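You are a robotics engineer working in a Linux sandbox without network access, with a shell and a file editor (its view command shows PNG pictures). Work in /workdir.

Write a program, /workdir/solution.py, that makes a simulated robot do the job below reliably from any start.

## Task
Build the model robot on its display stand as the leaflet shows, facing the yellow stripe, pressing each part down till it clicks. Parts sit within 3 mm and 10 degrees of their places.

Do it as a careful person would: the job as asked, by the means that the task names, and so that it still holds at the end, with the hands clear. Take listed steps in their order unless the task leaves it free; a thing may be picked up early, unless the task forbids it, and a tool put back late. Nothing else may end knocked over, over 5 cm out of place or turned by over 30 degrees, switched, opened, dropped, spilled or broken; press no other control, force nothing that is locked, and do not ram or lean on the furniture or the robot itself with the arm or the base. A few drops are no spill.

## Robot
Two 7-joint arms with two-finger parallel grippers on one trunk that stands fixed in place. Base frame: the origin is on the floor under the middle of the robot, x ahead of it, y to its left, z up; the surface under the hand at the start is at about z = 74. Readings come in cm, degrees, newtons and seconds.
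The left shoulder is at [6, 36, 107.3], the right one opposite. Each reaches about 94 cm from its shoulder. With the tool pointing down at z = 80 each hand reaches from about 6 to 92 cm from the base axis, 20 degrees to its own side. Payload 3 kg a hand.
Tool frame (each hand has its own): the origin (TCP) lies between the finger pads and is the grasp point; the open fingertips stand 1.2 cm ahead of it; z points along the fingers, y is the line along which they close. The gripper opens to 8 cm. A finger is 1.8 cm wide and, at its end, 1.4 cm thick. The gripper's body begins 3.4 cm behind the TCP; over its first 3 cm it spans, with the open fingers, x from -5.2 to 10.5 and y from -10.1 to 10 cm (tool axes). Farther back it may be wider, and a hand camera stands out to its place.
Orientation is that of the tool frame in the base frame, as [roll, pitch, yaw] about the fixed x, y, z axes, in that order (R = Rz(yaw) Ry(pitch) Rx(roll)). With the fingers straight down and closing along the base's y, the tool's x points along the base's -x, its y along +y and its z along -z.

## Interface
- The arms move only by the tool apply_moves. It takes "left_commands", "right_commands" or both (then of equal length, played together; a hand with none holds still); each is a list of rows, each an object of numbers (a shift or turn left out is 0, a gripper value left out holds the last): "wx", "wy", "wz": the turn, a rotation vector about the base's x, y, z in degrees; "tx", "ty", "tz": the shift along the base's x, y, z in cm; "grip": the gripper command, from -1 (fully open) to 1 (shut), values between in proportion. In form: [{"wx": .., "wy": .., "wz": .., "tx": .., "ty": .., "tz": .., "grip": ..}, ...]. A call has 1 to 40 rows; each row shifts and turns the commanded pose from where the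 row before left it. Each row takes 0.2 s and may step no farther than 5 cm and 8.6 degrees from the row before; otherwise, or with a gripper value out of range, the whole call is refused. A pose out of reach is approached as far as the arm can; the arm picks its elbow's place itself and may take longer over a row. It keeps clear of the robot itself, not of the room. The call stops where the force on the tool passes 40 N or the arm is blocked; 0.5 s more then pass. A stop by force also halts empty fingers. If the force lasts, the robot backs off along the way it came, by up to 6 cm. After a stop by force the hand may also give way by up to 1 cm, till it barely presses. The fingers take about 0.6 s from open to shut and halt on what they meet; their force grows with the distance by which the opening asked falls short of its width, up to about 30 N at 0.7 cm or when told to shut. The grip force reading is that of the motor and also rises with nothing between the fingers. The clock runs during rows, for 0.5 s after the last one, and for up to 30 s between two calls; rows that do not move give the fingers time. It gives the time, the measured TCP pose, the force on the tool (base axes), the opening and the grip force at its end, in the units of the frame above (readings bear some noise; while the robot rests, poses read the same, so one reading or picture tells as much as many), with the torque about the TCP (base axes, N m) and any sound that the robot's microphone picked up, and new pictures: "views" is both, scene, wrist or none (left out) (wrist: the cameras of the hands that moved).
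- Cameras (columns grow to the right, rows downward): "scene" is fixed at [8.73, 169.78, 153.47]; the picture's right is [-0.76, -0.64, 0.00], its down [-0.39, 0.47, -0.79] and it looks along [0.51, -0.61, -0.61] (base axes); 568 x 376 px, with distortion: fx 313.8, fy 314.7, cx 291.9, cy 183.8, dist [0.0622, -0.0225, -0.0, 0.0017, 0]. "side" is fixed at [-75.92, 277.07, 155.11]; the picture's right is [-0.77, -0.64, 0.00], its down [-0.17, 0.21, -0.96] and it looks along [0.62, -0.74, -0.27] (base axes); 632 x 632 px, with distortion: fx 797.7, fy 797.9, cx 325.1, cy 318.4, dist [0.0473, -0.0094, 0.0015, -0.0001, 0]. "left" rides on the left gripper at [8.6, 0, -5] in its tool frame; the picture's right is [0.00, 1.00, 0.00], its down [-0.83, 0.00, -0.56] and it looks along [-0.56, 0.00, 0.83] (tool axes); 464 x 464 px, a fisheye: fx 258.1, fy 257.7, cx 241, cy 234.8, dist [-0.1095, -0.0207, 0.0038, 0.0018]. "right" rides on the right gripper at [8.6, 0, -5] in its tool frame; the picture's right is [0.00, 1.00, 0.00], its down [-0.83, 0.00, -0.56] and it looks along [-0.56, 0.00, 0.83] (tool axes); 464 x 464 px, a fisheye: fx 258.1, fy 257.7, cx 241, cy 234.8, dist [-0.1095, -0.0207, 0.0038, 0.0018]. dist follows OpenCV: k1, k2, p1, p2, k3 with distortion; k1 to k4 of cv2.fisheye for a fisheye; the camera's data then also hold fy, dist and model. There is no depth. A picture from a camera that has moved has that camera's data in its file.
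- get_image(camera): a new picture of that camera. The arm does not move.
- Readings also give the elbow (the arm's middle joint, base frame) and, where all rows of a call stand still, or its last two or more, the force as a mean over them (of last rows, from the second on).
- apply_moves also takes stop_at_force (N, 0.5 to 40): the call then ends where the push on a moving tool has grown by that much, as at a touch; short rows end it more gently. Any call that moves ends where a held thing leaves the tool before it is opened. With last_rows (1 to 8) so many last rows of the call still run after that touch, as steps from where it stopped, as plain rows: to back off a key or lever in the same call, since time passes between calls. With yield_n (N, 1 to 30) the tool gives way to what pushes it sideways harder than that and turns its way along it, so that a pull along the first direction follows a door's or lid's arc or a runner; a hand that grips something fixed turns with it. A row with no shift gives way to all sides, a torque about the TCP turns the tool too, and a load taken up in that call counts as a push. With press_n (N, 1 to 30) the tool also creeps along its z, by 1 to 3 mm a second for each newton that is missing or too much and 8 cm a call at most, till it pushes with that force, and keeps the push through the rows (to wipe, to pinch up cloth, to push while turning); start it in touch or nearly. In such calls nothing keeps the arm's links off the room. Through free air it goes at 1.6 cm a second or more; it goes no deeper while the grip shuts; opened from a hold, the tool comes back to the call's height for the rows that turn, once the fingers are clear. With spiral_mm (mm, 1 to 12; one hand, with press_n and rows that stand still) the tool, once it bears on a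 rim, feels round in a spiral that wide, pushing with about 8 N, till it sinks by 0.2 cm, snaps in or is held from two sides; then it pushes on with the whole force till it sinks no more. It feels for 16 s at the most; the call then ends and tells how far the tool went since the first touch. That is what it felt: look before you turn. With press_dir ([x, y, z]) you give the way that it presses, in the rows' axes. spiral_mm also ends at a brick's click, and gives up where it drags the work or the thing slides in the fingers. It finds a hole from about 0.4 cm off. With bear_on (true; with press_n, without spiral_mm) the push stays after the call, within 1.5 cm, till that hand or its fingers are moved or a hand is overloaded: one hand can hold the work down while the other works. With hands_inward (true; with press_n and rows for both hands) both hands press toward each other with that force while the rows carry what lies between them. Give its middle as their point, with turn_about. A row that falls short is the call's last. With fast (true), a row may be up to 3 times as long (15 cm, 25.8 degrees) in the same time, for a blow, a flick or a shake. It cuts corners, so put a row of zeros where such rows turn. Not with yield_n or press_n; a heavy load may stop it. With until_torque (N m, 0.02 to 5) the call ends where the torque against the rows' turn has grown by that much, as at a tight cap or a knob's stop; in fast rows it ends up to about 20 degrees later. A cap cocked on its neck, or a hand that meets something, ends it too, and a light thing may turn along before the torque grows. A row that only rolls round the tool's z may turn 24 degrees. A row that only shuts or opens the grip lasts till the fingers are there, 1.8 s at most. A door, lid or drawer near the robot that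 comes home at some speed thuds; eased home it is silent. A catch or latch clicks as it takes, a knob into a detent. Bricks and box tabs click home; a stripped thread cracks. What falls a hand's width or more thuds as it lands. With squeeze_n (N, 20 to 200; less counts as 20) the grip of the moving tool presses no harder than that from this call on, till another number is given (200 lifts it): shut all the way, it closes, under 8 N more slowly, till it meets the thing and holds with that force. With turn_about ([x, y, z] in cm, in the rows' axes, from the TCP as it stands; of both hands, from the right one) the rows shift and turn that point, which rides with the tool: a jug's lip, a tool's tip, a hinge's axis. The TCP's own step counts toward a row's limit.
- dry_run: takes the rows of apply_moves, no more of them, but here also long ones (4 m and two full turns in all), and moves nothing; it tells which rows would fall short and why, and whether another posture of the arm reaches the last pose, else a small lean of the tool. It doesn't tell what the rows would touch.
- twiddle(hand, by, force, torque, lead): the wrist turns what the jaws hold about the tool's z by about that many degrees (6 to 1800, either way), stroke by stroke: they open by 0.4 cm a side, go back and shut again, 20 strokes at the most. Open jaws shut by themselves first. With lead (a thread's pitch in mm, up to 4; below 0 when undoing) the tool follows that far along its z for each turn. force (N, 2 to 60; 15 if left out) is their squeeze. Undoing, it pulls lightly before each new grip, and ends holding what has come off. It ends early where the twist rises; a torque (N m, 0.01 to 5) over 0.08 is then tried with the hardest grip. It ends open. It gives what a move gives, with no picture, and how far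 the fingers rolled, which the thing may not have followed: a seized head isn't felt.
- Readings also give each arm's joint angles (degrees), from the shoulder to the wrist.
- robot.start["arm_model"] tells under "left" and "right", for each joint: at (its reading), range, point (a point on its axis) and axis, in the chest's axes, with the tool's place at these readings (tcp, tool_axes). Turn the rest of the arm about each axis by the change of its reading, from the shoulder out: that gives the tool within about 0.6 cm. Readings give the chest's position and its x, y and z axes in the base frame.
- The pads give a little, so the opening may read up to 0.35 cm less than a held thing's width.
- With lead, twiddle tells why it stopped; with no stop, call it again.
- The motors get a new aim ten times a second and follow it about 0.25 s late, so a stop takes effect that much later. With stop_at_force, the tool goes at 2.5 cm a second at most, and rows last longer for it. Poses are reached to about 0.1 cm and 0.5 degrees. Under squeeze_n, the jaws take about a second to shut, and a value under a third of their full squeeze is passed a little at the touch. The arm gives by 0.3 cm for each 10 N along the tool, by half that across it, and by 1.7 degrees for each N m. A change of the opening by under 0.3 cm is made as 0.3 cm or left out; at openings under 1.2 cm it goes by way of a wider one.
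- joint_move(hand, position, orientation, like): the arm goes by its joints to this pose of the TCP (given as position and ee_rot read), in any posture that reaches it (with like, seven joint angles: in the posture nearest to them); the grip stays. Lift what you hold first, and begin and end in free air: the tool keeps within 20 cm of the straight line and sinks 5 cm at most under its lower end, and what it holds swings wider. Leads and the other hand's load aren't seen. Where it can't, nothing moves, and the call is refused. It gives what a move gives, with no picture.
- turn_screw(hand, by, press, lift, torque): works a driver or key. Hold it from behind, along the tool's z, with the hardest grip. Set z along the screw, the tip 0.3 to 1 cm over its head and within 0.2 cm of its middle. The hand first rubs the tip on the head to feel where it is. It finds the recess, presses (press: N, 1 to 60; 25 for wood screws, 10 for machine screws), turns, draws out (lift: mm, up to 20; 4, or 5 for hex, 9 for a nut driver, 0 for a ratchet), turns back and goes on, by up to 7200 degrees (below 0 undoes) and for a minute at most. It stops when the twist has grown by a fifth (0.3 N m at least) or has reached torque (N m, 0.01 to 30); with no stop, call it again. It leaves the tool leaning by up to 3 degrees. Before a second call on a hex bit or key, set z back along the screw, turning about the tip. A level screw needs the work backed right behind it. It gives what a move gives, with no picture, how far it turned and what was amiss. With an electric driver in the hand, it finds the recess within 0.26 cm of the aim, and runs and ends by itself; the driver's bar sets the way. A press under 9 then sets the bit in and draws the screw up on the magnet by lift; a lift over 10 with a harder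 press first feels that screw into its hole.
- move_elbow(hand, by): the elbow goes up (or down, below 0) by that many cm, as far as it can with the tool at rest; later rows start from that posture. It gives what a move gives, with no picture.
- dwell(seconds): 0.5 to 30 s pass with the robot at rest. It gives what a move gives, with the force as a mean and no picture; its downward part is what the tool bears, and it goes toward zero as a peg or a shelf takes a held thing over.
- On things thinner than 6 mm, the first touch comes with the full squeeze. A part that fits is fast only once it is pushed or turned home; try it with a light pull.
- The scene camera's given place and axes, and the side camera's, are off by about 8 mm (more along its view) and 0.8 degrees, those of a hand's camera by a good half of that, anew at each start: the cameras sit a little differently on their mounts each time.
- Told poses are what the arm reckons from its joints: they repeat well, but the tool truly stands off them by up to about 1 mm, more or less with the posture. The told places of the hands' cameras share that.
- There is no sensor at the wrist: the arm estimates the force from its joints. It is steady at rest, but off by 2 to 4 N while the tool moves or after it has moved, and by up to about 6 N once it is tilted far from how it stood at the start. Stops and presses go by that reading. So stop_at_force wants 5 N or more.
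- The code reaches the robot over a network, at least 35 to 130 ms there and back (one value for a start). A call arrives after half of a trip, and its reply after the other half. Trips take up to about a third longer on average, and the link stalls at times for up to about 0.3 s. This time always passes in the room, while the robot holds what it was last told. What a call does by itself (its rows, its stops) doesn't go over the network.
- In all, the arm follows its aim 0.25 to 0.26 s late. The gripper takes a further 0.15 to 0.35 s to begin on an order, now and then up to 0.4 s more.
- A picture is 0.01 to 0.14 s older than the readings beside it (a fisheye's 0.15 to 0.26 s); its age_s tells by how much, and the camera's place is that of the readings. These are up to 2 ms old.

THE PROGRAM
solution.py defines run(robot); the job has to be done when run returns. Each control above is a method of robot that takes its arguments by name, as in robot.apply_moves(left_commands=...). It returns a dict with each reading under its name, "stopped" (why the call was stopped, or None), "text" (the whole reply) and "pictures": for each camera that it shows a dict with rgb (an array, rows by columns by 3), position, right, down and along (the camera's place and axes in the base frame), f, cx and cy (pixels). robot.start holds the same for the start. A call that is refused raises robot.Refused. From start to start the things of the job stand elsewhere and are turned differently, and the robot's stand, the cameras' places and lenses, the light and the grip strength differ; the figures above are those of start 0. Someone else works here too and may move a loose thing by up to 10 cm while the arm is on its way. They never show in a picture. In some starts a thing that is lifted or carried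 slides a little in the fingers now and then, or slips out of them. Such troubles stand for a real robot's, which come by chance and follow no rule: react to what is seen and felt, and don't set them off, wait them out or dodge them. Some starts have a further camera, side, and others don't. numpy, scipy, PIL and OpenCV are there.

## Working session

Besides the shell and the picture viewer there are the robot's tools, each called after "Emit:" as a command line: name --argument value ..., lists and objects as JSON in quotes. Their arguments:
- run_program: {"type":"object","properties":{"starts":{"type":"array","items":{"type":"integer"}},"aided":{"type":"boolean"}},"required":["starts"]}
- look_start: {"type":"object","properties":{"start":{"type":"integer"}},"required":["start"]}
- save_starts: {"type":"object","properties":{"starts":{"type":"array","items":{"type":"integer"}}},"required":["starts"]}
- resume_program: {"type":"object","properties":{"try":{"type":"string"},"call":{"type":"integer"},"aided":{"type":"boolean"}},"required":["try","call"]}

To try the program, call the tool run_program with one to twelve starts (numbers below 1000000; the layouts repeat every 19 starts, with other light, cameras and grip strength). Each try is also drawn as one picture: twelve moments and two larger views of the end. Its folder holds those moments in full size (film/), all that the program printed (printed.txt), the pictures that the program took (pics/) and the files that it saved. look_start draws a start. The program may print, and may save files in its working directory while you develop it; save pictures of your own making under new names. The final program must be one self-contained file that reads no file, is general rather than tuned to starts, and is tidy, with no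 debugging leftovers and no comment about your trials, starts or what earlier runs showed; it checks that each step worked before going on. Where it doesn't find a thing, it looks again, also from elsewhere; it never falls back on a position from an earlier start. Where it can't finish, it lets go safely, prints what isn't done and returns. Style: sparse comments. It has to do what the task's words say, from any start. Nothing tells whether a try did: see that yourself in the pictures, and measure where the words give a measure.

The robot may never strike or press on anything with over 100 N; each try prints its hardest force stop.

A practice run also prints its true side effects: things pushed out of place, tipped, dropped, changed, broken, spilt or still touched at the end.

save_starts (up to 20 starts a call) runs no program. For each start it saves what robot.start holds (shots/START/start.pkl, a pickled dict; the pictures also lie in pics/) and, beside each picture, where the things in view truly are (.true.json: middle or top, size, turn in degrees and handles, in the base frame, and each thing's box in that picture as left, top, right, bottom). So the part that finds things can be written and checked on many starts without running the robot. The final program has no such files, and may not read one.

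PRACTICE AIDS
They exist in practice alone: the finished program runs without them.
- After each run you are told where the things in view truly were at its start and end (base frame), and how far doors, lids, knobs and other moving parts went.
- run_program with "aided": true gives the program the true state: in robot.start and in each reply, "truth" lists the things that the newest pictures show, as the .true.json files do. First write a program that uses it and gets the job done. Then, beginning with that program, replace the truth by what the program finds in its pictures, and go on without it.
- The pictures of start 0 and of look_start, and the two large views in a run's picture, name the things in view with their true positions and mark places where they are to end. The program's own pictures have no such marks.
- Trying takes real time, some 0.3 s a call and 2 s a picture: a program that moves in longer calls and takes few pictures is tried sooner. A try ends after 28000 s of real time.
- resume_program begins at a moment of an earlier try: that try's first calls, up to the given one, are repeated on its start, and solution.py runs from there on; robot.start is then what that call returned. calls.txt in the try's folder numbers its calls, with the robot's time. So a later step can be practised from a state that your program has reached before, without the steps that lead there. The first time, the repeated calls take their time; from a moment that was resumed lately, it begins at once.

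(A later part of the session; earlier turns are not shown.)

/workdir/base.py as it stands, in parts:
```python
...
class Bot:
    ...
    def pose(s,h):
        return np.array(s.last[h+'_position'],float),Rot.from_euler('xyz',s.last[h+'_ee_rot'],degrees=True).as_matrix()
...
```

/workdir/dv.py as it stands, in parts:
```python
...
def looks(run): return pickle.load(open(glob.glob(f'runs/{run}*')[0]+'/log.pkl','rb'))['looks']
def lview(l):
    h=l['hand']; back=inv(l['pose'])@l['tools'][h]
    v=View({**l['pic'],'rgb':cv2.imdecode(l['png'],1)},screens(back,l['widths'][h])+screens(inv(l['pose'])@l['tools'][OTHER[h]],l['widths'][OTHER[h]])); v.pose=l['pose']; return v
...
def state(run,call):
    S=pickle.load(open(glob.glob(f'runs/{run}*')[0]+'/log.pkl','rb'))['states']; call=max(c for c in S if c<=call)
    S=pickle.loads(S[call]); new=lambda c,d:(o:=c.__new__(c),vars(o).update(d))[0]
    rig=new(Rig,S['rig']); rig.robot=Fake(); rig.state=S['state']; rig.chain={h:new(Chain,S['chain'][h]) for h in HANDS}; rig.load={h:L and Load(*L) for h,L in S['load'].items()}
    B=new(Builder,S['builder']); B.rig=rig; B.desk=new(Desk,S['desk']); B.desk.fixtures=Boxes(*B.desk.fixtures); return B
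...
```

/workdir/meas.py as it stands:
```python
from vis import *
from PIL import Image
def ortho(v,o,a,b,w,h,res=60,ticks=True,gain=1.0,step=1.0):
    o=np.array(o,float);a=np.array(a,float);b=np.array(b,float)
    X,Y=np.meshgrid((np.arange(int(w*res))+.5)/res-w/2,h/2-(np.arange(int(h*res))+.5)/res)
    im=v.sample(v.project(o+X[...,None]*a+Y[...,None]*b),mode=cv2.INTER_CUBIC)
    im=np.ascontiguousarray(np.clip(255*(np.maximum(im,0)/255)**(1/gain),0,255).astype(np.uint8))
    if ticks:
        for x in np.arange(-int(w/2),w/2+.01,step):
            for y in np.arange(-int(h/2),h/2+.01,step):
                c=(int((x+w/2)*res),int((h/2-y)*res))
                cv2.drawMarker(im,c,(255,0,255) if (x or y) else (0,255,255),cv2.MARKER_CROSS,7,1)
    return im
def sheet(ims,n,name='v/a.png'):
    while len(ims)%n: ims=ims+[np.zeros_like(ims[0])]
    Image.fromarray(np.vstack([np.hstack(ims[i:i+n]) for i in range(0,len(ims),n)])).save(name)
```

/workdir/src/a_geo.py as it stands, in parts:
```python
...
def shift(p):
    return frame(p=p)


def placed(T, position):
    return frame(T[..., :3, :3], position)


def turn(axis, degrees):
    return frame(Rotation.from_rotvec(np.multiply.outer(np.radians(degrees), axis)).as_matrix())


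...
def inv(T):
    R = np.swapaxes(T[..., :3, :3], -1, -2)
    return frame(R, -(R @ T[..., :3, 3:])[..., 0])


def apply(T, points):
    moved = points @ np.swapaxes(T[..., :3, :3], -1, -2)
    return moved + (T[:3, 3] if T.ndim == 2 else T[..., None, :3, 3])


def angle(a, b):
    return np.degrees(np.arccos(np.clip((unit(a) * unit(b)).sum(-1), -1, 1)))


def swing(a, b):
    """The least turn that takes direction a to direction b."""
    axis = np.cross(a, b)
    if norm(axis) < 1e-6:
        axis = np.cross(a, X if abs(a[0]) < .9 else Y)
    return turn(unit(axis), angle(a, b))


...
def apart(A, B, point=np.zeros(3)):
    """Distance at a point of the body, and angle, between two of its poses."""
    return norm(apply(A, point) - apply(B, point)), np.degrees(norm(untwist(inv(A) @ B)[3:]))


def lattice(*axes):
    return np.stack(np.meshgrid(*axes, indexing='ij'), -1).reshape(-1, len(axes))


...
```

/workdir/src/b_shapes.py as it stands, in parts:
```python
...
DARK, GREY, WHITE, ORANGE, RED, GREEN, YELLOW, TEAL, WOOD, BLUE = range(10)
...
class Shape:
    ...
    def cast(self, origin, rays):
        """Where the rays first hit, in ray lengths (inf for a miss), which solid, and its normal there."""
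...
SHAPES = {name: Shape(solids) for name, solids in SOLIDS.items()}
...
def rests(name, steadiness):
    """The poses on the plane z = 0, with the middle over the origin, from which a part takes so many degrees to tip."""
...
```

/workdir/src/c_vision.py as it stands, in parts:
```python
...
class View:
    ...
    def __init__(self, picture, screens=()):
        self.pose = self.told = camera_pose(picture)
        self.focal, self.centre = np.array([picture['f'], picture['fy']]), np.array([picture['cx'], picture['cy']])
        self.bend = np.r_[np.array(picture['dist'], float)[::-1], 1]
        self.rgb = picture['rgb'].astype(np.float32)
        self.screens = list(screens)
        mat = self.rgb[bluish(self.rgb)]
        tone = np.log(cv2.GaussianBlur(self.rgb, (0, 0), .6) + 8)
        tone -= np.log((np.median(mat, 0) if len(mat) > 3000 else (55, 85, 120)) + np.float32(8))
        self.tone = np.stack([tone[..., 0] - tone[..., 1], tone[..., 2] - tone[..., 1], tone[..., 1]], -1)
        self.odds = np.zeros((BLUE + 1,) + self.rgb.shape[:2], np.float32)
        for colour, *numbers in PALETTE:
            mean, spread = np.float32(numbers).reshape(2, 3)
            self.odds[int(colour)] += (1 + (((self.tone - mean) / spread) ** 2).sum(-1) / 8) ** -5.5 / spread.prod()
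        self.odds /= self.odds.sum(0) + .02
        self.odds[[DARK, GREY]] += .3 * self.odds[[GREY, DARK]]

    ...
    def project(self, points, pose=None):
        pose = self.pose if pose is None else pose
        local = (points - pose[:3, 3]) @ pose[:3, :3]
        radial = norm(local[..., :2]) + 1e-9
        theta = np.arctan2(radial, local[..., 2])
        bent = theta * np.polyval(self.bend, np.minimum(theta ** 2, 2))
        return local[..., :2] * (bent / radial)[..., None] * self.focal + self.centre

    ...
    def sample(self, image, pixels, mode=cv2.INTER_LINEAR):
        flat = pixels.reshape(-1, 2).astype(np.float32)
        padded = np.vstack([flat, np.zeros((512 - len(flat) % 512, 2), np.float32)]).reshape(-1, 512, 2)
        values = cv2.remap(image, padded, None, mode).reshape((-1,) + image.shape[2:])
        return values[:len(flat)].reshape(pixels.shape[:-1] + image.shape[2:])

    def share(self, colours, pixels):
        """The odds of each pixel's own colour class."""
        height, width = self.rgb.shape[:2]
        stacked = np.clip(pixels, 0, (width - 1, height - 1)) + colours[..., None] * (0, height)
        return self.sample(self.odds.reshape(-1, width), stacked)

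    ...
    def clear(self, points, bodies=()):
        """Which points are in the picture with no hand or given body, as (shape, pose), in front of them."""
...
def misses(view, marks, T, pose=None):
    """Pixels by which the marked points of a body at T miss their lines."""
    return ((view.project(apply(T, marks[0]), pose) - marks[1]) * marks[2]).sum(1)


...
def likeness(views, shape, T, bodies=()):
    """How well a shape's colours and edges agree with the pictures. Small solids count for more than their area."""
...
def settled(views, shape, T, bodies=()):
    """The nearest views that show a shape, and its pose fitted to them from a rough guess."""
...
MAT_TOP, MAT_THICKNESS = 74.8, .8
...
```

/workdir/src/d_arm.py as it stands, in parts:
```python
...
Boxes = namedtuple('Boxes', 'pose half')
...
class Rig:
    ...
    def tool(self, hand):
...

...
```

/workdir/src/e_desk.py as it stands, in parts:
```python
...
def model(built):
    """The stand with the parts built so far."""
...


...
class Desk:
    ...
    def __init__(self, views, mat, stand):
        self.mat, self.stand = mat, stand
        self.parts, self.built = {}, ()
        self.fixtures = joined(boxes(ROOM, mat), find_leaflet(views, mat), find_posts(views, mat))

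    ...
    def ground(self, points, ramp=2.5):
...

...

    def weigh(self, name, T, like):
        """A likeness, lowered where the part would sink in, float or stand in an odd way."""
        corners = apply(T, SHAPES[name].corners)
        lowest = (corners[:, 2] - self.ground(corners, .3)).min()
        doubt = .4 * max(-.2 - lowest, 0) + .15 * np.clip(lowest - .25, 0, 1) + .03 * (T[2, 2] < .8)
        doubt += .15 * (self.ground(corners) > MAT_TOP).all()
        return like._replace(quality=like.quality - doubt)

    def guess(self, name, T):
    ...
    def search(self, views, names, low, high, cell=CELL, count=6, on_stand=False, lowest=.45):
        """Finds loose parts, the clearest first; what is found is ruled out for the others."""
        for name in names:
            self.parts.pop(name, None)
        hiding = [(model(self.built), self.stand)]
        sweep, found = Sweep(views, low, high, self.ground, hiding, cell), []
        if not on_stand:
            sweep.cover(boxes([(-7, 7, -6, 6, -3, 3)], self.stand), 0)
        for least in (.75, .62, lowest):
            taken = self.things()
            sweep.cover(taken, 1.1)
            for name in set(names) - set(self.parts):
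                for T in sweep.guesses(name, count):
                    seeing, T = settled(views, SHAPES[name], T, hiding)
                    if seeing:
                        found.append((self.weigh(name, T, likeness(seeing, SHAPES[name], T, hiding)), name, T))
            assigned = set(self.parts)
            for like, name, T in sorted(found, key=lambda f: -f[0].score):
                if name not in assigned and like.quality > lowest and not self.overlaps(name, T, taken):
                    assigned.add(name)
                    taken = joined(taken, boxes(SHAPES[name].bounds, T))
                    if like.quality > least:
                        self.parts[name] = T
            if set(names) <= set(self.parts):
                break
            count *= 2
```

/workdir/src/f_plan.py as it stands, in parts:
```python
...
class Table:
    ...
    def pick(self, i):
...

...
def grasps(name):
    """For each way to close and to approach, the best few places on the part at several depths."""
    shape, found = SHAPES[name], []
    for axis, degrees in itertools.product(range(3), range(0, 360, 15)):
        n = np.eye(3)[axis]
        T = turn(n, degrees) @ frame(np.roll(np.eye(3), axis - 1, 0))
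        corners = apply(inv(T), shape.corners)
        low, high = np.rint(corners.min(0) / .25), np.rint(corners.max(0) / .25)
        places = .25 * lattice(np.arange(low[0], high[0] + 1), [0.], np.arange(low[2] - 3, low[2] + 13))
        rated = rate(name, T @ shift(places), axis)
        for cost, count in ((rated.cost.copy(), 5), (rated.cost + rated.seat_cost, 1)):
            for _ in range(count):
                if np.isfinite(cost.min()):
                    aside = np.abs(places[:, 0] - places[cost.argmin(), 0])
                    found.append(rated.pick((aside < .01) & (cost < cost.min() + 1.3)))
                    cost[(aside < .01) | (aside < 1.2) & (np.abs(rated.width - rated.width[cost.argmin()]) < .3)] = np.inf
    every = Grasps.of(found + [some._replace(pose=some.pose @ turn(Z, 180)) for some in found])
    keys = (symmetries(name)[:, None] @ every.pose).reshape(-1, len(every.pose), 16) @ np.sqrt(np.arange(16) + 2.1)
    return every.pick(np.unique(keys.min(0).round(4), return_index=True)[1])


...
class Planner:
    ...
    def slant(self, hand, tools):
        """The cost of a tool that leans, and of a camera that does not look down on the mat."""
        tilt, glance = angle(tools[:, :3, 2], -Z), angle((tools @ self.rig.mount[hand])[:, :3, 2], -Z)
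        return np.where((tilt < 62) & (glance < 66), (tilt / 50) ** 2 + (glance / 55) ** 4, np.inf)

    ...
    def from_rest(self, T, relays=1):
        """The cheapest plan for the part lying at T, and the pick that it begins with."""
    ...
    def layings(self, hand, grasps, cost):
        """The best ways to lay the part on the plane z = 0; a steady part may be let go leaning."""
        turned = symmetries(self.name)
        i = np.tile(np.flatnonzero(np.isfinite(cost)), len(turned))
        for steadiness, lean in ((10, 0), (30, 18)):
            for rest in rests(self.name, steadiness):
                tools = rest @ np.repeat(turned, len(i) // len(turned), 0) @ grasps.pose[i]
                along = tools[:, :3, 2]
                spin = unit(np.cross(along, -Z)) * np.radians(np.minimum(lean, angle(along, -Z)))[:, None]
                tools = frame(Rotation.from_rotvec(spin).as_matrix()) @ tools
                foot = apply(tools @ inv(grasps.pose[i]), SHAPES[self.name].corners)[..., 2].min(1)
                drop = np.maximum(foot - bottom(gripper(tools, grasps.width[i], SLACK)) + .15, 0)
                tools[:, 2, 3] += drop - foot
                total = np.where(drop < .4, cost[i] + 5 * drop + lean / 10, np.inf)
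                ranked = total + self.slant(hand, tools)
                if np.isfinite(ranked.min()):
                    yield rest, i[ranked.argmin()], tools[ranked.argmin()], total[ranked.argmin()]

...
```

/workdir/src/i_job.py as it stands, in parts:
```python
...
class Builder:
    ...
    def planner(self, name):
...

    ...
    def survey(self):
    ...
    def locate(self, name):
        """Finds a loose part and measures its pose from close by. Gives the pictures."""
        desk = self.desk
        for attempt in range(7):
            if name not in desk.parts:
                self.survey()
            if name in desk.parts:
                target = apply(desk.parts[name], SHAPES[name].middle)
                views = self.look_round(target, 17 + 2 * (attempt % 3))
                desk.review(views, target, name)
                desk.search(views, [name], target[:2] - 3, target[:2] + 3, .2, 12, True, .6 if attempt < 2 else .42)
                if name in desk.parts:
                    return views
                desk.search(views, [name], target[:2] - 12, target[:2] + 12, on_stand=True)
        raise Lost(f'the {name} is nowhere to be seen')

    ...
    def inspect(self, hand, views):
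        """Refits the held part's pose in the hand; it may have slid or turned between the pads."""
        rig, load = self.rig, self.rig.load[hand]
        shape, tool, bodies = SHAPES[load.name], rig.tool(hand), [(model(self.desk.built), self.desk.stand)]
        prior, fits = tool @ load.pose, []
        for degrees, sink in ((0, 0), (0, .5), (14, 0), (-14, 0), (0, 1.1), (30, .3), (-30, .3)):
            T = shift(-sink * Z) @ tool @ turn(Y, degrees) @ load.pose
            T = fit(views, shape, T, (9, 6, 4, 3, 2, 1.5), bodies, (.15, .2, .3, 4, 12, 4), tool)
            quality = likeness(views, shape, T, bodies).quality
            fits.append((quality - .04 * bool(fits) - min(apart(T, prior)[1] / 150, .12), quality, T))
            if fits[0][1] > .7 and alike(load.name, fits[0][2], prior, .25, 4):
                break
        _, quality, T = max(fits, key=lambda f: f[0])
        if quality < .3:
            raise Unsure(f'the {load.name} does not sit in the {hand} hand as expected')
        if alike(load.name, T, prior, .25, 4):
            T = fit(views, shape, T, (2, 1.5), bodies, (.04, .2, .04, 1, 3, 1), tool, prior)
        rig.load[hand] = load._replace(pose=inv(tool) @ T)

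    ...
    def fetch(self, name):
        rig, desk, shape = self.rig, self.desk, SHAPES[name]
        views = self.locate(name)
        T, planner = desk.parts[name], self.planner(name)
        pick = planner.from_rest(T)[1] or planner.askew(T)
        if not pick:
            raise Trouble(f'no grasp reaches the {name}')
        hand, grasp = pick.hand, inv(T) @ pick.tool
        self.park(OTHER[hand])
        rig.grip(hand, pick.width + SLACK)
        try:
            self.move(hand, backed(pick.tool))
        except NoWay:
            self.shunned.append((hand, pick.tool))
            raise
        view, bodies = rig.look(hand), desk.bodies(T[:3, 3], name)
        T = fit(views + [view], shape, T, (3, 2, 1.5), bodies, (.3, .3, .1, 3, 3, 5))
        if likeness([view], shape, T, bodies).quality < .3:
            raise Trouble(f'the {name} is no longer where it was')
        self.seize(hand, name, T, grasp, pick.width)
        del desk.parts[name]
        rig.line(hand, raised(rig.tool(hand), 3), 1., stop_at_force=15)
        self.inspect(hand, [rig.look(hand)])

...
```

```bash
cd /workdir; cat dev_log.py mk.py build.py tr.sh; cat dv.py; cat d32.py; ls; ls runs
```

```text
import pickle,time,traceback
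NAME={'green trimmed leg':'green leg','red trimmed leg':'red leg','green trimmed arm':'green arm','red trimmed arm':'red arm','green shoulder guard':'green guard','red shoulder guard':'red guard','robot waist':'waist','robot chest':'chest','robot backpack':'backpack','robot head':'head','yellow beacon':'beacon','robot shield':'shield','robot mallet':'mallet','display stand':'stand'}
np.set_printoptions(precision=2,suppress=True,linewidth=200)
class Dev: log=open('trace.txt','w'); calls=0; looks=[]; truth={}; rig=None; builder=None; states={}; likes=[]
def note(*a): print(f'[{Dev.calls}]',*a,file=Dev.log,flush=True)
def six(D): x=untwist(D); return np.r_[x[:3],np.degrees(x[3:])]
def wrap(cls,name,after=None,before=None):
    f=getattr(cls,name) if not isinstance(cls,dict) else cls[name]
    def g(*a,**k):
        b=before(*a,**k) if before else None
        r=f(*a,**k)
        if after: after(r,b,*a,**k)
        return r
    if isinstance(cls,dict): cls[name]=g
    else: setattr(cls,name,g)
def _call(r,b,rig,control,**k):
    Dev.rig=rig; s=rig.state
    for t in s.get('truth') or (): Dev.truth[NAME.get(t['name'],t['name'])]=t
    if control=='joint_move': note('   reposture',k['hand'],round(b),'->',round(rig.posture(k['hand'])[1]))
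    if s['stopped']: note('   STOP',s['stopped'][:110])
    for line in s['text'].splitlines():
        if line.startswith('heard'): note('   ',line)
wrap(Rig,'call',_call,lambda rig,control,**k:control=='joint_move' and rig.posture(k['hand'])[1])
def _look(view,b,rig,hand):
    d=Dev.builder and getattr(Dev.builder,'desk',None)
    view.number=len(Dev.looks)
    ok,png=cv2.imencode('.png',rig.state['pictures'][hand]['rgb'])
    Dev.looks.append(dict(call=Dev.calls,hand=hand,png=png,pic={k:v for k,v in rig.state['pictures'][hand].items() if k!='rgb'},pose=view.pose,tools={h:rig.tool(h) for h in HANDS},told={h:rig.told(h) for h in HANDS},
        widths={h:rig.width(h) for h in HANDS},load={h:rig.load[h] and tuple(rig.load[h]) for h in HANDS},truth=rig.state.get('truth'),
        stand=d and d.stand,built=d and d.built,parts=d and dict(d.parts),mat=rig.mat,raw=rig.base[hand]@view.told@rig.fix[hand]))
wrap(Rig,'look',_look)
def _nudge(r,b,rig,shifts,count=1):
    P=Dev.push
    if count==1: Dev.rungs.append(' '.join(f"{rig.tool(h)[2,3]-Dev.tops[h]:.2f}|"+','.join(f'{c:.0f}' for c in rig.force(h)-P.idle[h]) for h in P.idle))
wrap(Rig,'nudge',_nudge)
def _b0(P,*a,**k):
    Dev.push=P; Dev.rungs=[]; Dev.tops={h:P.rig.tool(h)[2,3] for h in HANDS}
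def _bear(r,b,P,n,*a,**k):
    rig,h=P.rig,P.hand; d=Dev.builder.desk; L=rig.load[h]
    at=(inv(d.seat(L.name))@rig.part(h))[:3,3] if L else (inv(d.stand)@rig.tool(h))[:3,3]
    note('   bear',round(n),'at',at,'F',(rig.force(h)-P.idle[h]).round(),rig.heard[len(P.heard):].replace('heard:',''),'n',len(Dev.rungs))
    if n>20: note('      rungs',' ; '.join(Dev.rungs))
wrap(Push,'bear',_bear,_b0)
wrap(Builder,'ready_brace',lambda r,b,B,hand,name,tool:r and note('  brace',r.sense,r.pose[:3,3],r.pose[:3,2].round(1),round(float(r.cost),1),'look',len(Dev.looks)-1,'off',round(B.rig.posture(OTHER[hand])[1])))
wrap(Builder,'recover',None,lambda B,name,t:not isinstance(t,Trouble) and note(' ERROR',''.join(traceback.format_exception(t))[-700:]))
wrap(globals(),'likeness',lambda r,b,*a,**k:Dev.likes.append(round(float(r.quality),2)))
def _ins0(B,hand,views): Dev.likes=[]; return B.rig.load[hand].pose
def _ins(r,b,B,hand,views):
    L=B.rig.load[hand]; D=L.pose@inv(b); c=b[:3,3]
    note('   inspect',hand,[v.number for v in views],'socket',apply(D,c)-c,'rot',six(D)[3:].round(1),Dev.likes)
    for v in views: Dev.looks[v.number]['held']=(L.name,B.rig.part(hand))
wrap(Builder,'inspect',_ins,_ins0)
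def _fs0(B,*a): Dev.likes=[]; return B.desk.stand
def _fs(r,b,B,view,hand):
    note('   stand',six(inv(b)@B.desk.stand)[[0,1,5]],Dev.likes,'pin',apply(view.pose@inv(Dev.looks[view.number]['raw']),B.rig.tool(hand)[:3,3])-B.rig.tool(hand)[:3,3]); Dev.looks[view.number]['stand']=B.desk.stand
wrap(Builder,'follow_stand',_fs,_fs0)
def _search(r,b,d,views,names,low,high,*a,**k):
    off={n:round(float(norm(apply(d.parts[n],SHAPES[n].middle)-Dev.truth[n]['centre'])),1) for n in names if n in d.parts and n in Dev.truth}
    note('  search',[v.number for v in views],names[0] if len(names)==1 else len(names),'missing',[n for n in names if n not in d.parts],'best',max(Dev.likes,default=0),'off',{n:o for n,o in off.items() if o>.3 or len(names)==1},f'{time.process_time()-b:.0f}s')
def _s0(*a,**k): Dev.likes=[]; return time.process_time()
wrap(Desk,'search',_search,_s0)
wrap(Planner,'from_hand',lambda p,b,P,hand:note('  plan',hand,p.step,round(float(p.cost),1),p.step and f'tilt {angle(p.tool[:3,2],-Z):.0f}',f'{time.process_time()-b:.0f}s'),_s0)
wrap(Builder,'seize',lambda r,b,B,hand,name,T,grasp,width:note('  seized',hand,'close','xyz'[np.abs(grasp[:3,1]).argmax()],grasp[:3,3],grasp[:3,2].round(1),'w',round(float(width),2),B.rig.width(hand),'like',b),lambda *a:Dev.likes[-1:])
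def _snap(B,*a):
    r=B.rig
    Dev.states[Dev.calls]=pickle.dumps(dict(desk={**vars(B.desk),'fixtures':tuple(B.desk.fixtures)},builder={k:v for k,v in vars(B).items() if k not in('rig','desk')},chain={h:vars(r.chain[h]) for h in HANDS},
        load={h:r.load[h] and tuple(r.load[h]) for h in HANDS},rig={k:v for k,v in vars(r).items() if k not in('robot','state','chain','load')},state={k:v for k,v in r.state.items() if k not in('pictures','truth')}))
for m in('fetch','seat','hand_over','lay','poke','put_down'): wrap(Builder,m,None,_snap)
def resumed(robot,blob):
    S=pickle.loads(blob); new=lambda c,d:(o:=c.__new__(c),vars(o).update(d))[0]
    rig=new(Rig,S['rig']); rig.robot=robot; rig.state={**S['state'],**robot.start}; rig.chain={h:new(Chain,S['chain'][h]) for h in HANDS}; rig.load={h:L and Load(*L) for h,L in S['load'].items()}
    B=new(Builder,S['builder']); B.rig=rig; B.desk=new(Desk,S['desk']); B.desk.fixtures=Boxes(*B.desk.fixtures); return B
class Counted:
    def __init__(s,robot): s.robot=robot
    def __getattr__(s,k):
        f=getattr(s.robot,k)
        if k in('start','Refused'): return f
        def g(*a,**kw): Dev.calls+=1; return f(*a,**kw)
        return g
def _add(B,name): Dev.builder=B; note(name.upper(),'t',round(B.rig.state['t']),'cpu',round(time.process_time()))
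wrap(Builder,'add',None,_add)
wrap(Builder,'sort_out',None,lambda B,*a:setattr(Dev,'builder',B))
for m in('survey','find_stand','lay','hand_over','put_down','poke'): wrap(Builder,m,None,lambda *a,m=m:note(' ',m))
wrap(Rig,'find_way',lambda r,b,rig,hand,goal,o:r is None and note('   no way',hand,goal[:3,3],f'{time.process_time()-b:.0f}s'),lambda *a:time.process_time())
_init=Trouble.__init__
def _trouble(self,*a):
    _init(self,*a)
    if not isinstance(self,NoWay): note(' TROUBLE',*a,Dev.likes[-8:])
Trouble.__init__=_trouble
_run=run
def run(robot):
    Dev.t0=time.time()
    try:
        if 'RESUME' in globals():
            Dev.calls=RESUME[0]; B=Dev.builder=resumed(Counted(robot),RESUME[1])
            if not hasattr(B,'unheard'): B.unheard=0; B.rig.heard='snap'*len(B.desk.built); B.rig.dropped=None; B.parks={h:shift(B.desk.mat[:3,3]+(-10,SIDE[h]*41,28))@DOWN for h in HANDS}
            for name in [n for n in SEATS if n not in B.desk.built][:RESUME[2]]: B.add(name)
            if 'experiment' in globals(): experiment(B)
            B.withdraw()
        else: _run(Counted(robot))
    except Exception as e: print('FAILED',repr(e)); note(traceback.format_exc()[-900:])
    B=Dev.builder
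    print('built',B and len(B.desk.built),'calls',Dev.calls,'pictures',len(Dev.looks),'cpu',round(time.process_time()),'min',round((time.time()-Dev.t0)/60))
    pickle.dump(dict(looks=Dev.looks,states=Dev.states,fixtures=B and tuple(B.desk.fixtures)),open('log.pkl','wb'))
# mk.py            : dev build;   mk.py RUN CALL [parts] : dev build that resumes (prints the call to resume at)
import sys,glob,pickle,os
files=sorted(glob.glob('src/[a-z]_*.py'))+['dev_log.py']
if len(sys.argv)>1:
    S=pickle.load(open(glob.glob(f'runs/{sys.argv[1]}*')[0]+'/log.pkl','rb'))['states']; call=max(c for c in S if c<=int(sys.argv[2]))
    open('/tmp/resume.py','w').write(f'RESUME=({call},{S[call]!r},{sys.argv[3] if len(sys.argv)>3 else 13})\n'); files.append('/tmp/resume.py'); print('resume at',call)
files+=sys.argv[4:]
os.system('python3 build.py '+' '.join(files))
import re,sys,glob
files=sys.argv[1:] or sorted(glob.glob('src/[a-z]_*.py'))
out='\n\n'.join(re.sub(r'^from [a-z]_\w+ import \*\n+','',open(f).read(),flags=re.M) for f in files)
open('solution.py','w').write(out); print(len(out.splitlines()),'lines')
#!/bin/bash
# tr.sh RUN [from-regex] : compact trace (quiet lines dropped)
f=$(ls -d runs/$1* | head -1)/trace.txt
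sed -n "/${2:-.}/,\$p" $f | grep -v '^  File\|^    [a-z~^{}]\|^     \|Traceback\|^<run' | python3 -c "
import sys,re
for l in sys.stdin:
    l=re.sub(r'\s+',' ',l).replace('[ ','[').replace(' ]',']'); l=re.sub(r'(?<![0-9])0\.','.',l); l=l.replace('stopped in row','row').replace('; the commanded pose is now the measured one','')
    if '$3'=='' :
        m=re.search(r'inspect .* socket \[(.*?)\] rot \[(.*?)\] \[(.*?)\]',l)
        f=lambda s:[float(x+'0') if x.strip('-')=='.' else float(x) for x in s.replace(',',' ').split()]
        if m and max(map(abs,f(m[1])))<.12 and max(map(abs,f(m[2])))<2.5 and len(f(m[3]))==1: continue
        m=re.search(r'stand \[(.*?)\] \[(.*?)\] pin \[(.*?)\]',l)
        if m and max(map(abs,f(m[1])[:2]))<.1 and min(f(m[2]))>.7 and max(map(abs,f(m[3])))<.15: continue
        if re.search(r'heard: snap \$|hand_over|it sank',l): continue
    print(l[:150])
"
import sys,pickle,time,glob; sys.path.insert(0,'src')
from importlib import import_module
globals().update({k:v for k,v in vars(import_module(sorted(glob.glob("src/[a-z]_*.py"))[-1][4:-3])).items() if not k.startswith("__")})
from meas import sheet
np.set_printoptions(precision=2,suppress=True,linewidth=170)
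NAME={'green trimmed leg':'green leg','red trimmed leg':'red leg','green trimmed arm':'green arm','red trimmed arm':'red arm','green shoulder guard':'green guard','red shoulder guard':'red guard','robot waist':'waist','robot chest':'chest','robot backpack':'backpack','robot head':'head','yellow beacon':'beacon','robot shield':'shield','robot mallet':'mallet','display stand':'stand'}
RUNS=['011_start19','011_start21','010_start22','011_start23','011_start24','011_start25','011_start26','011_start27']
PAINT=np.uint8([(20,20,20),(128,128,128),(255,255,255),(255,140,0),(220,0,0),(0,180,0),(255,255,0),(0,220,220),(140,90,50),(40,70,160)])
def draw(v,items,size=10,px=400,gain=1.2,centre=None,lines=True):
    c=apply(items[0][1],items[0][0].middle) if centre is None else np.array(centre); o=v.eye; d=unit(c-o)
    u=np.cross(d,Z)
    if norm(u)<.3: u=-v.pose[:3,0]; u=u-d*(u@d)
    u=unit(u); w=np.cross(u,d)
    a,b=np.meshgrid((np.arange(px)+.5)/px-.5,.5-(np.arange(px)+.5)/px)
    im=v.sample(v.rgb,v.project(c+size*(a[...,None]*u+b[...,None]*w)),cv2.INTER_CUBIC)
    im=np.ascontiguousarray(np.clip(255*(np.maximum(im,0)/255)**(1/gain),0,255).astype(np.uint8))
    for sh,T in items if lines else ():
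        i=sh.outline(apply(inv(T),o))[0]
        for k in i:
            P=apply(T,sh.points[k]+np.outer([-.25,.25],sh.along[k])*sh.length[k])
            Q=o+(P-o)*((c-o)@d/np.maximum((P-o)@d,.1))[:,None]-c
            q=np.c_[(Q@u/size+.5)*px,(.5-Q@w/size)*px]
            cv2.line(im,tuple(map(int,np.round(q[0]*16-8))),tuple(map(int,np.round(q[1]*16-8))),(255,0,255),1,cv2.LINE_AA,4)
    return im
def mkview(l):
    mount=inv(l['told'])@camera_pose(l['pic'])
    return View(l['pic'],screens(inv(mount),l['width']))
def loadcal(run,tags=None):
    L,mat=pickle.load(open(f'runs/{run}/cal3.pkl','rb'))
    if tags: L=[l for l in L if NAME.get(l['tag'],l['tag']) in tags]
    for l in L:
        l['v']=mkview(l); l['v'].pose=l['T']; l['tr']={NAME.get(t['name'],t['name']):t for t in l['truth']}
    return L,mat
def looks(run): return pickle.load(open(glob.glob(f'runs/{run}*')[0]+'/log.pkl','rb'))['looks']
def lview(l):
    h=l['hand']; back=inv(l['pose'])@l['tools'][h]
    v=View({**l['pic'],'rgb':cv2.imdecode(l['png'],1)},screens(back,l['widths'][h])+screens(inv(l['pose'])@l['tools'][OTHER[h]],l['widths'][OTHER[h]])); v.pose=l['pose']; return v
def scene(l):
    items=[]
    if l.get('held'): items.append((SHAPES[l['held'][0]],l['held'][1]))
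    else: items+=[(SHAPES[L[0]],l['tools'][h]@L[1]) for h,L in l['load'].items() if L]
    if l['stand'] is not None:
        items.append((model(l['built']),l['stand'])); items+=[(SHAPES[n],T) for n,T in l['parts'].items()]
    return items
class Fake:
    Refused=ValueError; start={}
    def dry_run(s,**k): return {'text':''}
def state(run,call):
    S=pickle.load(open(glob.glob(f'runs/{run}*')[0]+'/log.pkl','rb'))['states']; call=max(c for c in S if c<=call)
    S=pickle.loads(S[call]); new=lambda c,d:(o:=c.__new__(c),vars(o).update(d))[0]
    rig=new(Rig,S['rig']); rig.robot=Fake(); rig.state=S['state']; rig.chain={h:new(Chain,S['chain'][h]) for h in HANDS}; rig.load={h:L and Load(*L) for h,L in S['load'].items()}
    B=new(Builder,S['builder']); B.rig=rig; B.desk=new(Desk,S['desk']); B.desk.fixtures=Boxes(*B.desk.fixtures); return B
def why(rig,hand,goal,obstacles,n=12):
    start,chain=rig.tool(hand),rig.chain[hand]; obstacles=joined(obstacles,rig.standing(OTHER[hand]))
    print('from',start[:3,3],start[:3,2],start[:3,0],'to',goal[:3,3],goal[:3,2],goal[:3,0],'q',rig.joints(hand),chain.inverse(goal[None]),'rolls',rig.rolls(hand,start,goal))
    ways=detours(start[:3,3],goal[:3,3],SIDE[hand],4 if rig.load[hand] else 12)
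    for extra,vias in list(itertools.product(rig.rolls(hand,start,goal),ways))[::5][:n]:
        poses=np.concatenate([start[None],route(start,goal,vias,extra)]); q,room=chain.inverse(poses)
        body=rig.body(hand,poses,q); gap=gaps(body,obstacles,2.); k=gap.argmin()
        each=[gaps(Boxes(body.pose[k:k+1,j:j+1],body.half[k:k+1,j:j+1]),obstacles,2.)[0] for j in range(body.pose.shape[1])]
        print(extra,np.round(vias[1:2],1),'room',room.min().round(),room.argmin(),q[room.argmin()].round(),'gap',gap.min().round(1),k,len(gap),'box',np.argmin(each))
from dv import *
L=looks('017_start26'); B=state('017_start26',472); d=B.desk; n='beacon'; views=[lview(L[i]) for i in (20,21)]
print([ (r[:3,2].round(2),r[2,3].round(2)) for r in rests(n,-5)])
t=np.array([44.5,27.9]); sw=Sweep(views,t-3,t+3,d.ground,[],.2); ims=[]
for T in sw.guesses(n,8):
    seeing,U=settled(views,SHAPES[n],T); lk=likeness(seeing,SHAPES[n],U); print(T[:3,3],T[:3,2],'->',apply(U,SHAPES[n].middle),U[:3,2],round(lk.quality,2),round(d.weigh(n,U,lk).quality,2))
T=shift([44.5,27.9,75.75])@turn(X,180)@shift(-SHAPES[n].middle); seeing,U=settled(views,SHAPES[n],T); lk=likeness(seeing,SHAPES[n],U); print(apply(U,SHAPES[n].middle),U[:3,2],lk,d.weigh(n,U,lk))
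for v in views:
    ims.append(draw(v,[(SHAPES[n],U)],4,300)); rgb=v.rgb; v.rgb=PAINT[v.odds.argmax(0)].astype(np.float32); ims.append(draw(v,[(SHAPES[n],U)],4,300))
for i in (13,19):
    v=lview(L[i]); it=scene(L[i])[:1]; ims.append(draw(v,it,4,300)); v.rgb=PAINT[v.odds.argmax(0)].astype(np.float32); ims.append(draw(v,it,4,300))
sheet(ims,4)
base.py
build.py
cal1.py
cal2.py
cam.py
d1.py
d10.py
d11.py
d12.py
d13.py
d14.py
d15.py
d16.py
d17.py
d18.py
d19.py
d2.py
d20.py
d21.py
d22.py
d23.py
d24.py
d25.py
d26.py
d27.py
d28.py
d29.py
d3.py
d30.py
d31.py
d32.py
d4.py
d5.py
d6.py
d7.py
d8.py
d9.py
dev_log.py
dev_survey.py
dimfit.py
dims.py
dv.py
faces.py
init9.py
meas.py
mk.py
model.py
parts.py
pics
poses9.pkl
runs
shots
show.py
solution.py
src
src_bak1
start0
sv.py
t1.py
t_col.py
t_ik.py
tab.py
tr.sh
v
vis.py
x1.py
x_tail.py
002_start1
003_start0
004_start9
005_start9
006_start9
007_start9
008_start9
009_start9
010_start22
011_start19
011_start20
011_start21
011_start23
011_start24
011_start25
011_start26
011_start27
012_start19
013_start19
014_start19
015_start19
015_start20
015_start22
015_start26
016_start26
017_start26
```

```bash
cd /workdir; export OMP_NUM_THREADS=1; cat > d33.py <<'E'
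from dv import *
L=looks('017_start26'); n='beacon'; sh=SHAPES[n]
def tones(v,T):
    eye=apply(inv(T),v.eye); t=np.linspace(-1.2,1.2,40); spots=apply(placed(swing(Z,eye-sh.middle),sh.middle),lattice(t,t,[0.]))
    d,w,nn=sh.cast(eye,spots-eye); hit=np.isfinite(d); P=apply(T,eye+(spots-eye)[hit]*d[hit,None]); f=v.clear(P)
    tone=v.sample(v.tone,v.project(P[f])); w=w[hit][f]
    for k in(0,1):
        if (w==k).sum()>20: print('  ',k,(w==k).sum(),np.percentile(tone[w==k],(25,50,75),axis=0).T.round(2).tolist(), v.share(np.full((w==k).sum(),sh.colours[k]),v.project(P[f][w==k])).mean().round(2))
views=[lview(L[i]) for i in (20,21)]
T=shift([44.5,27.9,75.75])@turn(X,180)@shift(-sh.middle); seeing,U=settled(views,sh,T)
for v in views: print('up'); tones(v,U)
for i,l in enumerate(L):
    if l.get('held') and l['held'][0]==n: print(i); tones(lview(l),l['held'][1])
E
python3 d33.py; ./tr.sh 017 | head -80
```

```text
up
   0 636 [[0.2, 0.24, 0.26], [-0.22, -0.19, -0.13], [-0.73, -0.16, -0.11]] 0.58
   1 114 [[0.21, 0.31, 0.38], [-0.56, -0.41, -0.24], [-0.53, -0.39, -0.13]] 0.04
up
   0 639 [[0.23, 0.26, 0.29], [-0.27, -0.22, -0.19], [-0.4, -0.34, -0.31]] 0.59
   1 53 [[0.28, 0.33, 0.38], [-0.54, -0.43, -0.29], [0.08, 0.25, 0.38]] 0.02
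3
   0 149 [[0.23, 0.26, 0.31], [-0.29, -0.23, -0.18], [-0.84, -0.42, -0.03]] 0.52
   1 552 [[0.5, 0.52, 0.54], [-1.35, -1.27, -1.04], [-0.18, 0.17, 0.34]] 0.82
4
   0 151 [[0.3, 0.34, 0.38], [-0.49, -0.36, -0.33], [-1.4, -1.17, -0.98]] 0.73
   1 553 [[0.51, 0.53, 0.54], [-1.44, -1.36, -1.16], [-0.59, -0.16, 0.03]] 0.79
8
   0 621 [[0.18, 0.21, 0.26], [-0.25, -0.17, -0.14], [-0.82, -0.72, -0.65]] 0.7
   1 118 [[0.36, 0.4, 0.43], [-0.87, -0.7, -0.52], [0.17, 0.43, 0.64]] 0.48
9
   0 621 [[0.2, 0.23, 0.28], [-0.27, -0.19, -0.16], [-0.85, -0.68, -0.62]] 0.7
   1 117 [[0.37, 0.4, 0.43], [-0.84, -0.64, -0.51], [0.04, 0.3, 0.49]] 0.4
13
   0 635 [[0.22, 0.25, 0.31], [-0.29, -0.21, -0.18], [-0.87, -0.64, -0.58]] 0.66
   1 105 [[0.34, 0.41, 0.44], [-0.63, -0.54, -0.38], [-0.14, 0.12, 0.3]] 0.09
14
   0 637 [[0.24, 0.27, 0.31], [-0.31, -0.22, -0.18], [-0.99, -0.77, -0.69]] 0.73
18
   0 632 [[0.23, 0.26, 0.32], [-0.3, -0.22, -0.18], [-1.06, -0.84, -0.74]] 0.77
19
   0 638 [[0.12, 0.18, 0.26], [-0.21, -0.1, -0.05], [-1.13, -1.0, -0.81]] 0.62
[362] BEACON t 715 cpu 0 
[365] reposture left 135 -> 0 
[372] search [0, 1] beacon missing [] best .97 off {'beacon': .1} 1s 
[381] seized right close x [.26 .97 .75] [-.3 -1. .] w 1.6 1.41 like [.92] 
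[383] plan right lay 36.6 tilt 4 1s 
[383] lay 
[396] search [5, 6] beacon missing [] best .92 off {'beacon': .1} 1s 
[405] seized right close x [.26 .97 .75] [-.3 -1. .] w 1.6 1.41 like [.76] 
[407] plan right lay 36.6 tilt 4 1s 
[407] lay 
[420] search [10, 11] beacon missing [] best .98 off {'beacon': .1} 1s 
[430] seized left close x [.26 .97 .75] [-.3 -1. .] w 1.6 1.41 like [.92] 
[432] inspect left [13] socket [-.01 -.01 -.04] rot [-. 1. .] [.58, .59, .56, .54, -.34, .73, .27] 
[432] plan left lay 36.7 tilt 4 1s 
[432] lay 
[432] no way left [58.62 20.88 79.59] 1s 
[432] no way left [58.45 20.52 85.58] 1s 
[434] no way left [58.62 20.88 79.59] 1s 
[439] inspect left [14] socket [.36 .01 -.5] rot [.3 30.2 .4] [.59, .59, .56, .53, -.35, .8, .24] 
[449] search [15, 16] beacon missing [] best 1.01 off {'beacon': .1} 1s 
[457] seized left close x [.19 .72 .75] [-.3 -1. .] w 1.56 1.44 like [.87] 
[459] inspect left [18] socket [.24 -.02 -.47] rot [-.3 29. -.5] [.66, .65, .63, .63, -.38, .81, .49] 
[459] plan left lay 40.6 tilt 28 1s 
[459] lay 
[462] inspect left [19] socket [.02 .04 .04] rot [-. -1.5 -.] [.51, .39, .37, .58, .51, .35, .62] 
[472] search [20, 21] beacon missing ['beacon'] best .44 off {} 1s 
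[472] search [20, 21] beacon missing ['beacon'] best .46 off {} 1s 
[472] survey 
[494] search [22, 23, 24, 25, 26, 27] 5 missing [] best 1.27 off {'beacon': 26.7} 11s 
[503] search [28, 29] beacon missing ['beacon'] best .52 off {} 6s 
[503] search [28, 29] beacon missing [] best .57 off {'beacon': 25.5} 4s 
[506] reposture left 44 -> 0 
[513] search [30, 31] beacon missing [] best .76 off {'beacon': 28.0} 3s 
[516] reposture left 42 -> 0 
[520] TROUBLE the beacon is no longer where it was [.36, .1, .22, .32, .14, .09, .18, .08] 
[529] search [33, 34] beacon missing [] best .74 off {'beacon': 26.1} 3s 
[529] TROUBLE no grasp reaches the beacon [.36, .45, .42, .2, .51, .2, .17, .19] 
[536] search [35, 36] beacon missing [] best .79 off {'beacon': 25.9} 2s 
[536] TROUBLE no grasp reaches the beacon [.57, .58, .41, .03, .6, .34, .41, .67] 
[543] search [37, 38] beacon missing [] best .75 off {'beacon': 26.0} 2s 
[549] TROUBLE the beacon is no longer where it was [.66, .57, .41, .34, .12, .65, .21, .2] 
[558] search [40, 41] beacon missing [] best .78 off {'beacon': 26.1} 2s 
[564] TROUBLE the beacon is no longer where it was [.67, .61, .36, .43, .46, .32, .35, .16] 
[573] search [43, 44] beacon missing [] best .78 off {'beacon': 26.1} 2s 
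[579] TROUBLE the beacon is no longer where it was [.59, .66, .39, .39, .35, .36, .78, .19] 
[588] search [46, 47] beacon missing [] best .77 off {'beacon': 26.1} 2s 
[591] reposture left 23 -> 0 
[595] TROUBLE the beacon is no longer where it was [.4, .63, .38, .7, .41, .32, .32, .19] 
[604] search [49, 50] beacon missing [] best .65 off {'beacon': 25.9} 4s 
[604] TROUBLE no grasp reaches the beacon [.64, .6, .39, .36, .39, .41, .6, .04] 
[611] search [51, 52] beacon missing [] best .78 off {'beacon': 26.0} 3s 
[617] TROUBLE the beacon is no longer where it was [.05, .46, .64, .58, .78, .15, .25, .17] 
[626] search [54, 55] beacon missing [] best .79 off {'beacon': 25.9} 2s 
[626] TROUBLE no grasp reaches the beacon [.47, .5, .35, .66, .41, .31, .79, .01] 
[633] search [56, 57] beacon missing [] best .75 off {'beacon': 25.9} 2s 
[633] TROUBLE no grasp reaches the beacon [.35, -.08, .36, .57, .66, .57, .41, .23] 
[640] search [58, 59] beacon missing [] best .7 off {'beacon': 25.9} 2s 
[640] TROUBLE no grasp reaches the beacon [.25, .58, .4, .58, .48, .56, .56, .4] 
[647] search [60, 61] beacon missing [] best .71 off {'beacon': 26.1} 2s 
[653] TROUBLE the beacon is no longer where it was [.36, .57, .51, .04, .67, .58, .23, .17] 
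[662] search [63, 64] beacon missing [] best .78 off {'beacon': 26.1} 2s 
[668] TROUBLE the beacon is no longer where it was [.4, .68, .41, .36, .37, .78, .14, .18] 
[677] search [66, 67] beacon missing [] best .76 off {'beacon': 26.1} 2s 
[683] TROUBLE the beacon is no longer where it was [.62, .39, .39, .66, .35, .44, .02, .21] 
[692] search [69, 70] beacon missing [] best .78 off {'beacon': 26.1} 2s 
[695] reposture left 21 -> 0 
[699] TROUBLE the beacon is no longer where it was [.58, .65, .4, .34, .59, .78, .17, .17] 
[708] search [72, 73] beacon missing [] best .77 off {'beacon': 26.1} 2s 
[714] TROUBLE the beacon is no longer where it was [.35, .38, .66, .35, .31, .77, .14, .18] 
[723] search [75, 76] beacon missing [] best .72 off {'beacon': 26.1} 2s 
[729] TROUBLE the beacon is no longer where it was [.37, .7, .45, .41, .49, .34, .14, .17] 
[738] search [78, 79] beacon missing [] best .78 off {'beacon': 26.1} 2s 
[741] reposture left 23 -> 0 
[745] TROUBLE the beacon is no longer where it was [.6, .7, .37, .43, .78, .36, .33, .23] 
[754] search [81, 82] beacon missing [] best .75 off {'beacon': 25.9} 3s 
[754] TROUBLE no grasp reaches the beacon [.6, .64, .39, .36, .36, .47, .62, .15] 
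[761] search [83, 84] beacon missing [] best .64 off {'beacon': 26.0} 3s 
[767] TROUBLE the beacon is no longer where it was [.34, .5, .56, .64, .57, .35, .24, .2] 
[776] search [86, 87] beacon missing [] best .74 off {'beacon': 25.9} 3s 
[776] TROUBLE no grasp reaches the beacon [.41, .63, .59, .34, .6, .64, .58, .15] 
```

```bash
cd /workdir; export OMP_NUM_THREADS=1; python3 - <<'E'
import re
def sub(f,a,b):
    s=open(f).read(); assert s.count(a)==1,(f,a,s.count(a)); open(f,'w').write(s.replace(a,b))
f='src/f_plan.py'
sub(f,"(tilt < 62) & (glance < 66)","(tilt < 92) & (glance < 66)")
sub(f,"""    shape, found = SHAPES[name], []
    for axis, degrees in itertools.product(range(3), range(0, 360, 15)):""","""    shape, found = SHAPES[name], []
    step, spacing, places_kept = (.25, 1.2, 5) if shape.radius > 1.5 else (.15, 0, 12)
    for axis, degrees in itertools.product(range(3), range(0, 360, 15)):""")
sub(f,"""        low, high = np.rint(corners.min(0) / .25), np.rint(corners.max(0) / .25)
        places = .25 * lattice(np.arange(low[0], high[0] + 1), [0.], np.arange(low[2] - 3, low[2] + 13))""",
"""        low, high = np.rint(corners.min(0) / step), np.rint(corners.max(0) / step)
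        places = step * lattice(np.arange(low[0], high[0] + 1), [0.], np.arange(low[2] - 3, low[2] + 13))""")
sub(f,"((rated.cost.copy(), 5),","((rated.cost.copy(), places_kept),")
sub(f,"(aside < 1.2) & (np.abs","(aside < spacing) & (np.abs")
sub(f,"""        for steadiness, lean in ((10, 0), (30, 18)):
            for rest in rests(self.name, steadiness):""","""        for steadiness, lean, risk in ((10, 0, 0), (30, 18, 1.8), (10, 18, 4.8)):
            for rest in rests(self.name, steadiness):""")
sub(f,"cost[i] + 5 * drop + lean / 10","cost[i] + 5 * drop + risk")
sub(f,"a steady part may be let go leaning","at some risk it may be let go leaning")
f='src/e_desk.py'
sub(f,"self.parts, self.built = {}, ()","self.parts, self.built, self.misses = {}, (), []")
sub(f,'''    def weigh(self, name, T, like):
        """A likeness, lowered where the part would sink in, float or stand in an odd way."""
        corners = apply(T, SHAPES[name].corners)
        lowest = (corners[:, 2] - self.ground(corners, .3)).min()
        doubt = .4 * max(-.2 - lowest, 0) + .15 * np.clip(lowest - .25, 0, 1) + .03 * (T[2, 2] < .8)
        doubt += .15 * (self.ground(corners) > MAT_TOP).all()
        return like._replace(quality=like.quality - doubt)
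''','''    def mimicry(self, name, T, view):
        """The share of a part's solids that have the same colour behind them on the model."""
        shape, built, back = SHAPES[name], model(self.built), inv(self.stand)
        eye = apply(back, view.eye)
        depth, which, _ = built.cast(eye, apply(back @ T, shape.bounds.reshape(-1, 3, 2).mean(2)) - eye)
        return np.mean(np.isfinite(depth) & (built.colours[which] == shape.colours))

    def weigh(self, name, T, views):
        """A part's likeness, lowered where it would sink in or float, may be the model, or was reached for in vain."""
        like = likeness(views, SHAPES[name], T, [(model(self.built), self.stand)])
        corners = apply(T, SHAPES[name].corners)
        lowest = (corners[:, 2] - self.ground(corners, .3)).min()
        doubt = .4 * max(-.2 - lowest, 0) + .15 * np.clip(lowest - .25, 0, 1) + .03 * (T[2, 2] < .8)
        doubt += .08 * (self.ground(corners) > MAT_TOP).all() + .5 * np.mean([self.mimicry(name, T, view) for view in views]) ** 2
        doubt += .12 * sum(apart(T, missed, SHAPES[name].middle)[0] < 2.5 for missed in self.misses)
        return like._replace(quality=like.quality - doubt)
''')
sub(f,"self.weigh(name, T, likeness(seeing, SHAPES[name], T, hiding))","self.weigh(name, T, seeing)")
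f='src/i_job.py'
sub(f,"min(apart(T, prior)[1] / 150, .12)","min(apart(T, prior)[1] / 100, .25)")
sub(f,"""            if name not in desk.parts:
                self.survey()
            if name in desk.parts:""","""            if attempt == 4:
                desk.misses = []
            if name not in desk.parts:
                self.survey()
            if name in desk.parts:""")
sub(f,".6 if attempt < 2 else .42)",".38 if attempt else .6)")
sub(f,"target[:2] + 12, on_stand=True)\n        raise","target[:2] + 12, on_stand=True, lowest=.38)\n        raise")
sub(f,"""        if not pick:
            raise""","""        desk.misses.append(T)
        if not pick:
            raise""")
sub(f,"""        del desk.parts[name]
""","""        del desk.parts[name]
        desk.misses = []
""")
sub('src/c_vision.py',"""        self.odds[[DARK, GREY]] += .3 * self.odds[[GREY, DARK]]""","""        self.odds[[DARK, GREY, YELLOW]] += .3 * self.odds[[GREY, DARK, WOOD]]""")
sub('dev_log.py',"B.desk.fixtures=Boxes(*B.desk.fixtures); return B","B.desk.fixtures=Boxes(*B.desk.fixtures); B.desk.misses=[]; return B")
sub('dv.py',"B.desk.fixtures=Boxes(*B.desk.fixtures); return B","B.desk.fixtures=Boxes(*B.desk.fixtures); B.desk.misses=[]; return B")
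E
cat > d34.py <<'E'
from dv import *
L=looks('017_start26'); B=state('017_start26',362); d=B.desk; n='beacon'
G=grasps(n); print(len(G.cost),np.isfinite(G.seat_cost).sum())
t=time.time(); P=B.planner(n); plan,pick=P.from_rest(d.parts[n]); print(d.parts[n][:3,2],plan.cost,plan.step,pick.hand,angle(pick.tool[:3,2],-Z),angle(plan.tool[:3,2],-Z),G.pose[plan.grasp],time.time()-t)
for k,rest in enumerate(rests(n,-5)):
  for spot in [(-5,20),(5,-20),(0,-35),(0,35)]:
    out=[]
    for yaw in range(0,360,60):
        T=d.mat@shift([*spot,0])@turn(Z,yaw)@rest
        t=time.time(); plan,pick=P.from_rest(T); out.append(f'{plan.step} {plan.cost:.1f} {time.time()-t:.0f}s')
        if abs(rest[2,2])>.9 and yaw: break
    print(rest[2,2].round(2),spot,out)
B=state('017_start26',506); d=B.desk
for ids,t in(((20,21),(44.5,27.9)),((30,31),None),((37,38),None)):
    views=[lview(L[i]) for i in ids]; t=np.array(t or L[ids[0]]['parts'][n][:2,3]); d.parts.pop(n,0)
    d.search(views,[n],t-3,t+3,.2,12,True,.1); T=d.parts[n]; print(T[:3,3],T[:3,2],d.weigh(n,T,views),[d.mimicry(n,T,v) for v in views])
E
python3 d34.py
```

```text
Still running in the background as job /tmp/bash_jobs.1000/96975585f8ca (pid 5897).
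```

```bash
cat /tmp/bash_jobs.1000/96975585f8ca/stdout /tmp/bash_jobs.1000/96975585f8ca/stderr; ps aux --sort=-%cpu | head -4; free -m
```

```text
USER       PID %CPU %MEM    VSZ   RSS TTY      STAT START   TIME COMMAND
root        51  0.5  0.0      0     0 ?        S    03:14   2:29 [kswapd0]
               total        used        free      shared  buff/cache   available
Mem:            3984         464        3422          13         318        3520
Swap:              0           0           0
```

```bash
kill -- -$(cat /tmp/bash_jobs.1000/96975585f8ca/pid); cd /workdir; export OMP_NUM_THREADS=1; cat > d35.py <<'E'
from dv import *
import cProfile,pstats
L=looks('017_start26'); B=state('017_start26',362); d=B.desk; n='beacon'
t=time.time(); G=grasps(n); print(len(G.cost),np.isfinite(G.seat_cost).sum(),time.time()-t)
print(np.percentile(G.cost,(0,25,50,75,100)))
P=B.planner(n); t=time.time(); s=P.seats; print({h:(np.isfinite(v).sum(),v.min()) for h,v in s.items()},time.time()-t)
t=time.time(); plan,pick=P.from_rest(d.parts[n],0); print(d.parts[n][:3,2],plan.cost,plan.step,pick and (pick.hand,angle(pick.tool[:3,2],-Z),angle(plan.tool[:3,2],-Z),G.pose[plan.grasp]),time.time()-t)
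E
timeout 200 python3 -u d35.py
```

```text
4062 3731 0.21959590911865234
[1.45 2.05 2.36 2.72 4.37]
{'left': (np.int64(299), np.float64(2.342300758463458)), 'right': (np.int64(299), np.float64(2.343693260048633))} 6.079277992248535
[-0.05 -1.   -0.  ] 11.811248879910966 seat ('right', np.float64(15.393801576088604), np.float64(74.97505197236327), array([[ 0.  ,  1.  ,  0.  ,  0.  ],
       [ 0.26,  0.  ,  0.97, -0.99],
       [ 0.97,  0.  , -0.26,  1.51],
       [ 0.  ,  0.  ,  0.  ,  1.  ]])) 2.4367923736572266
```

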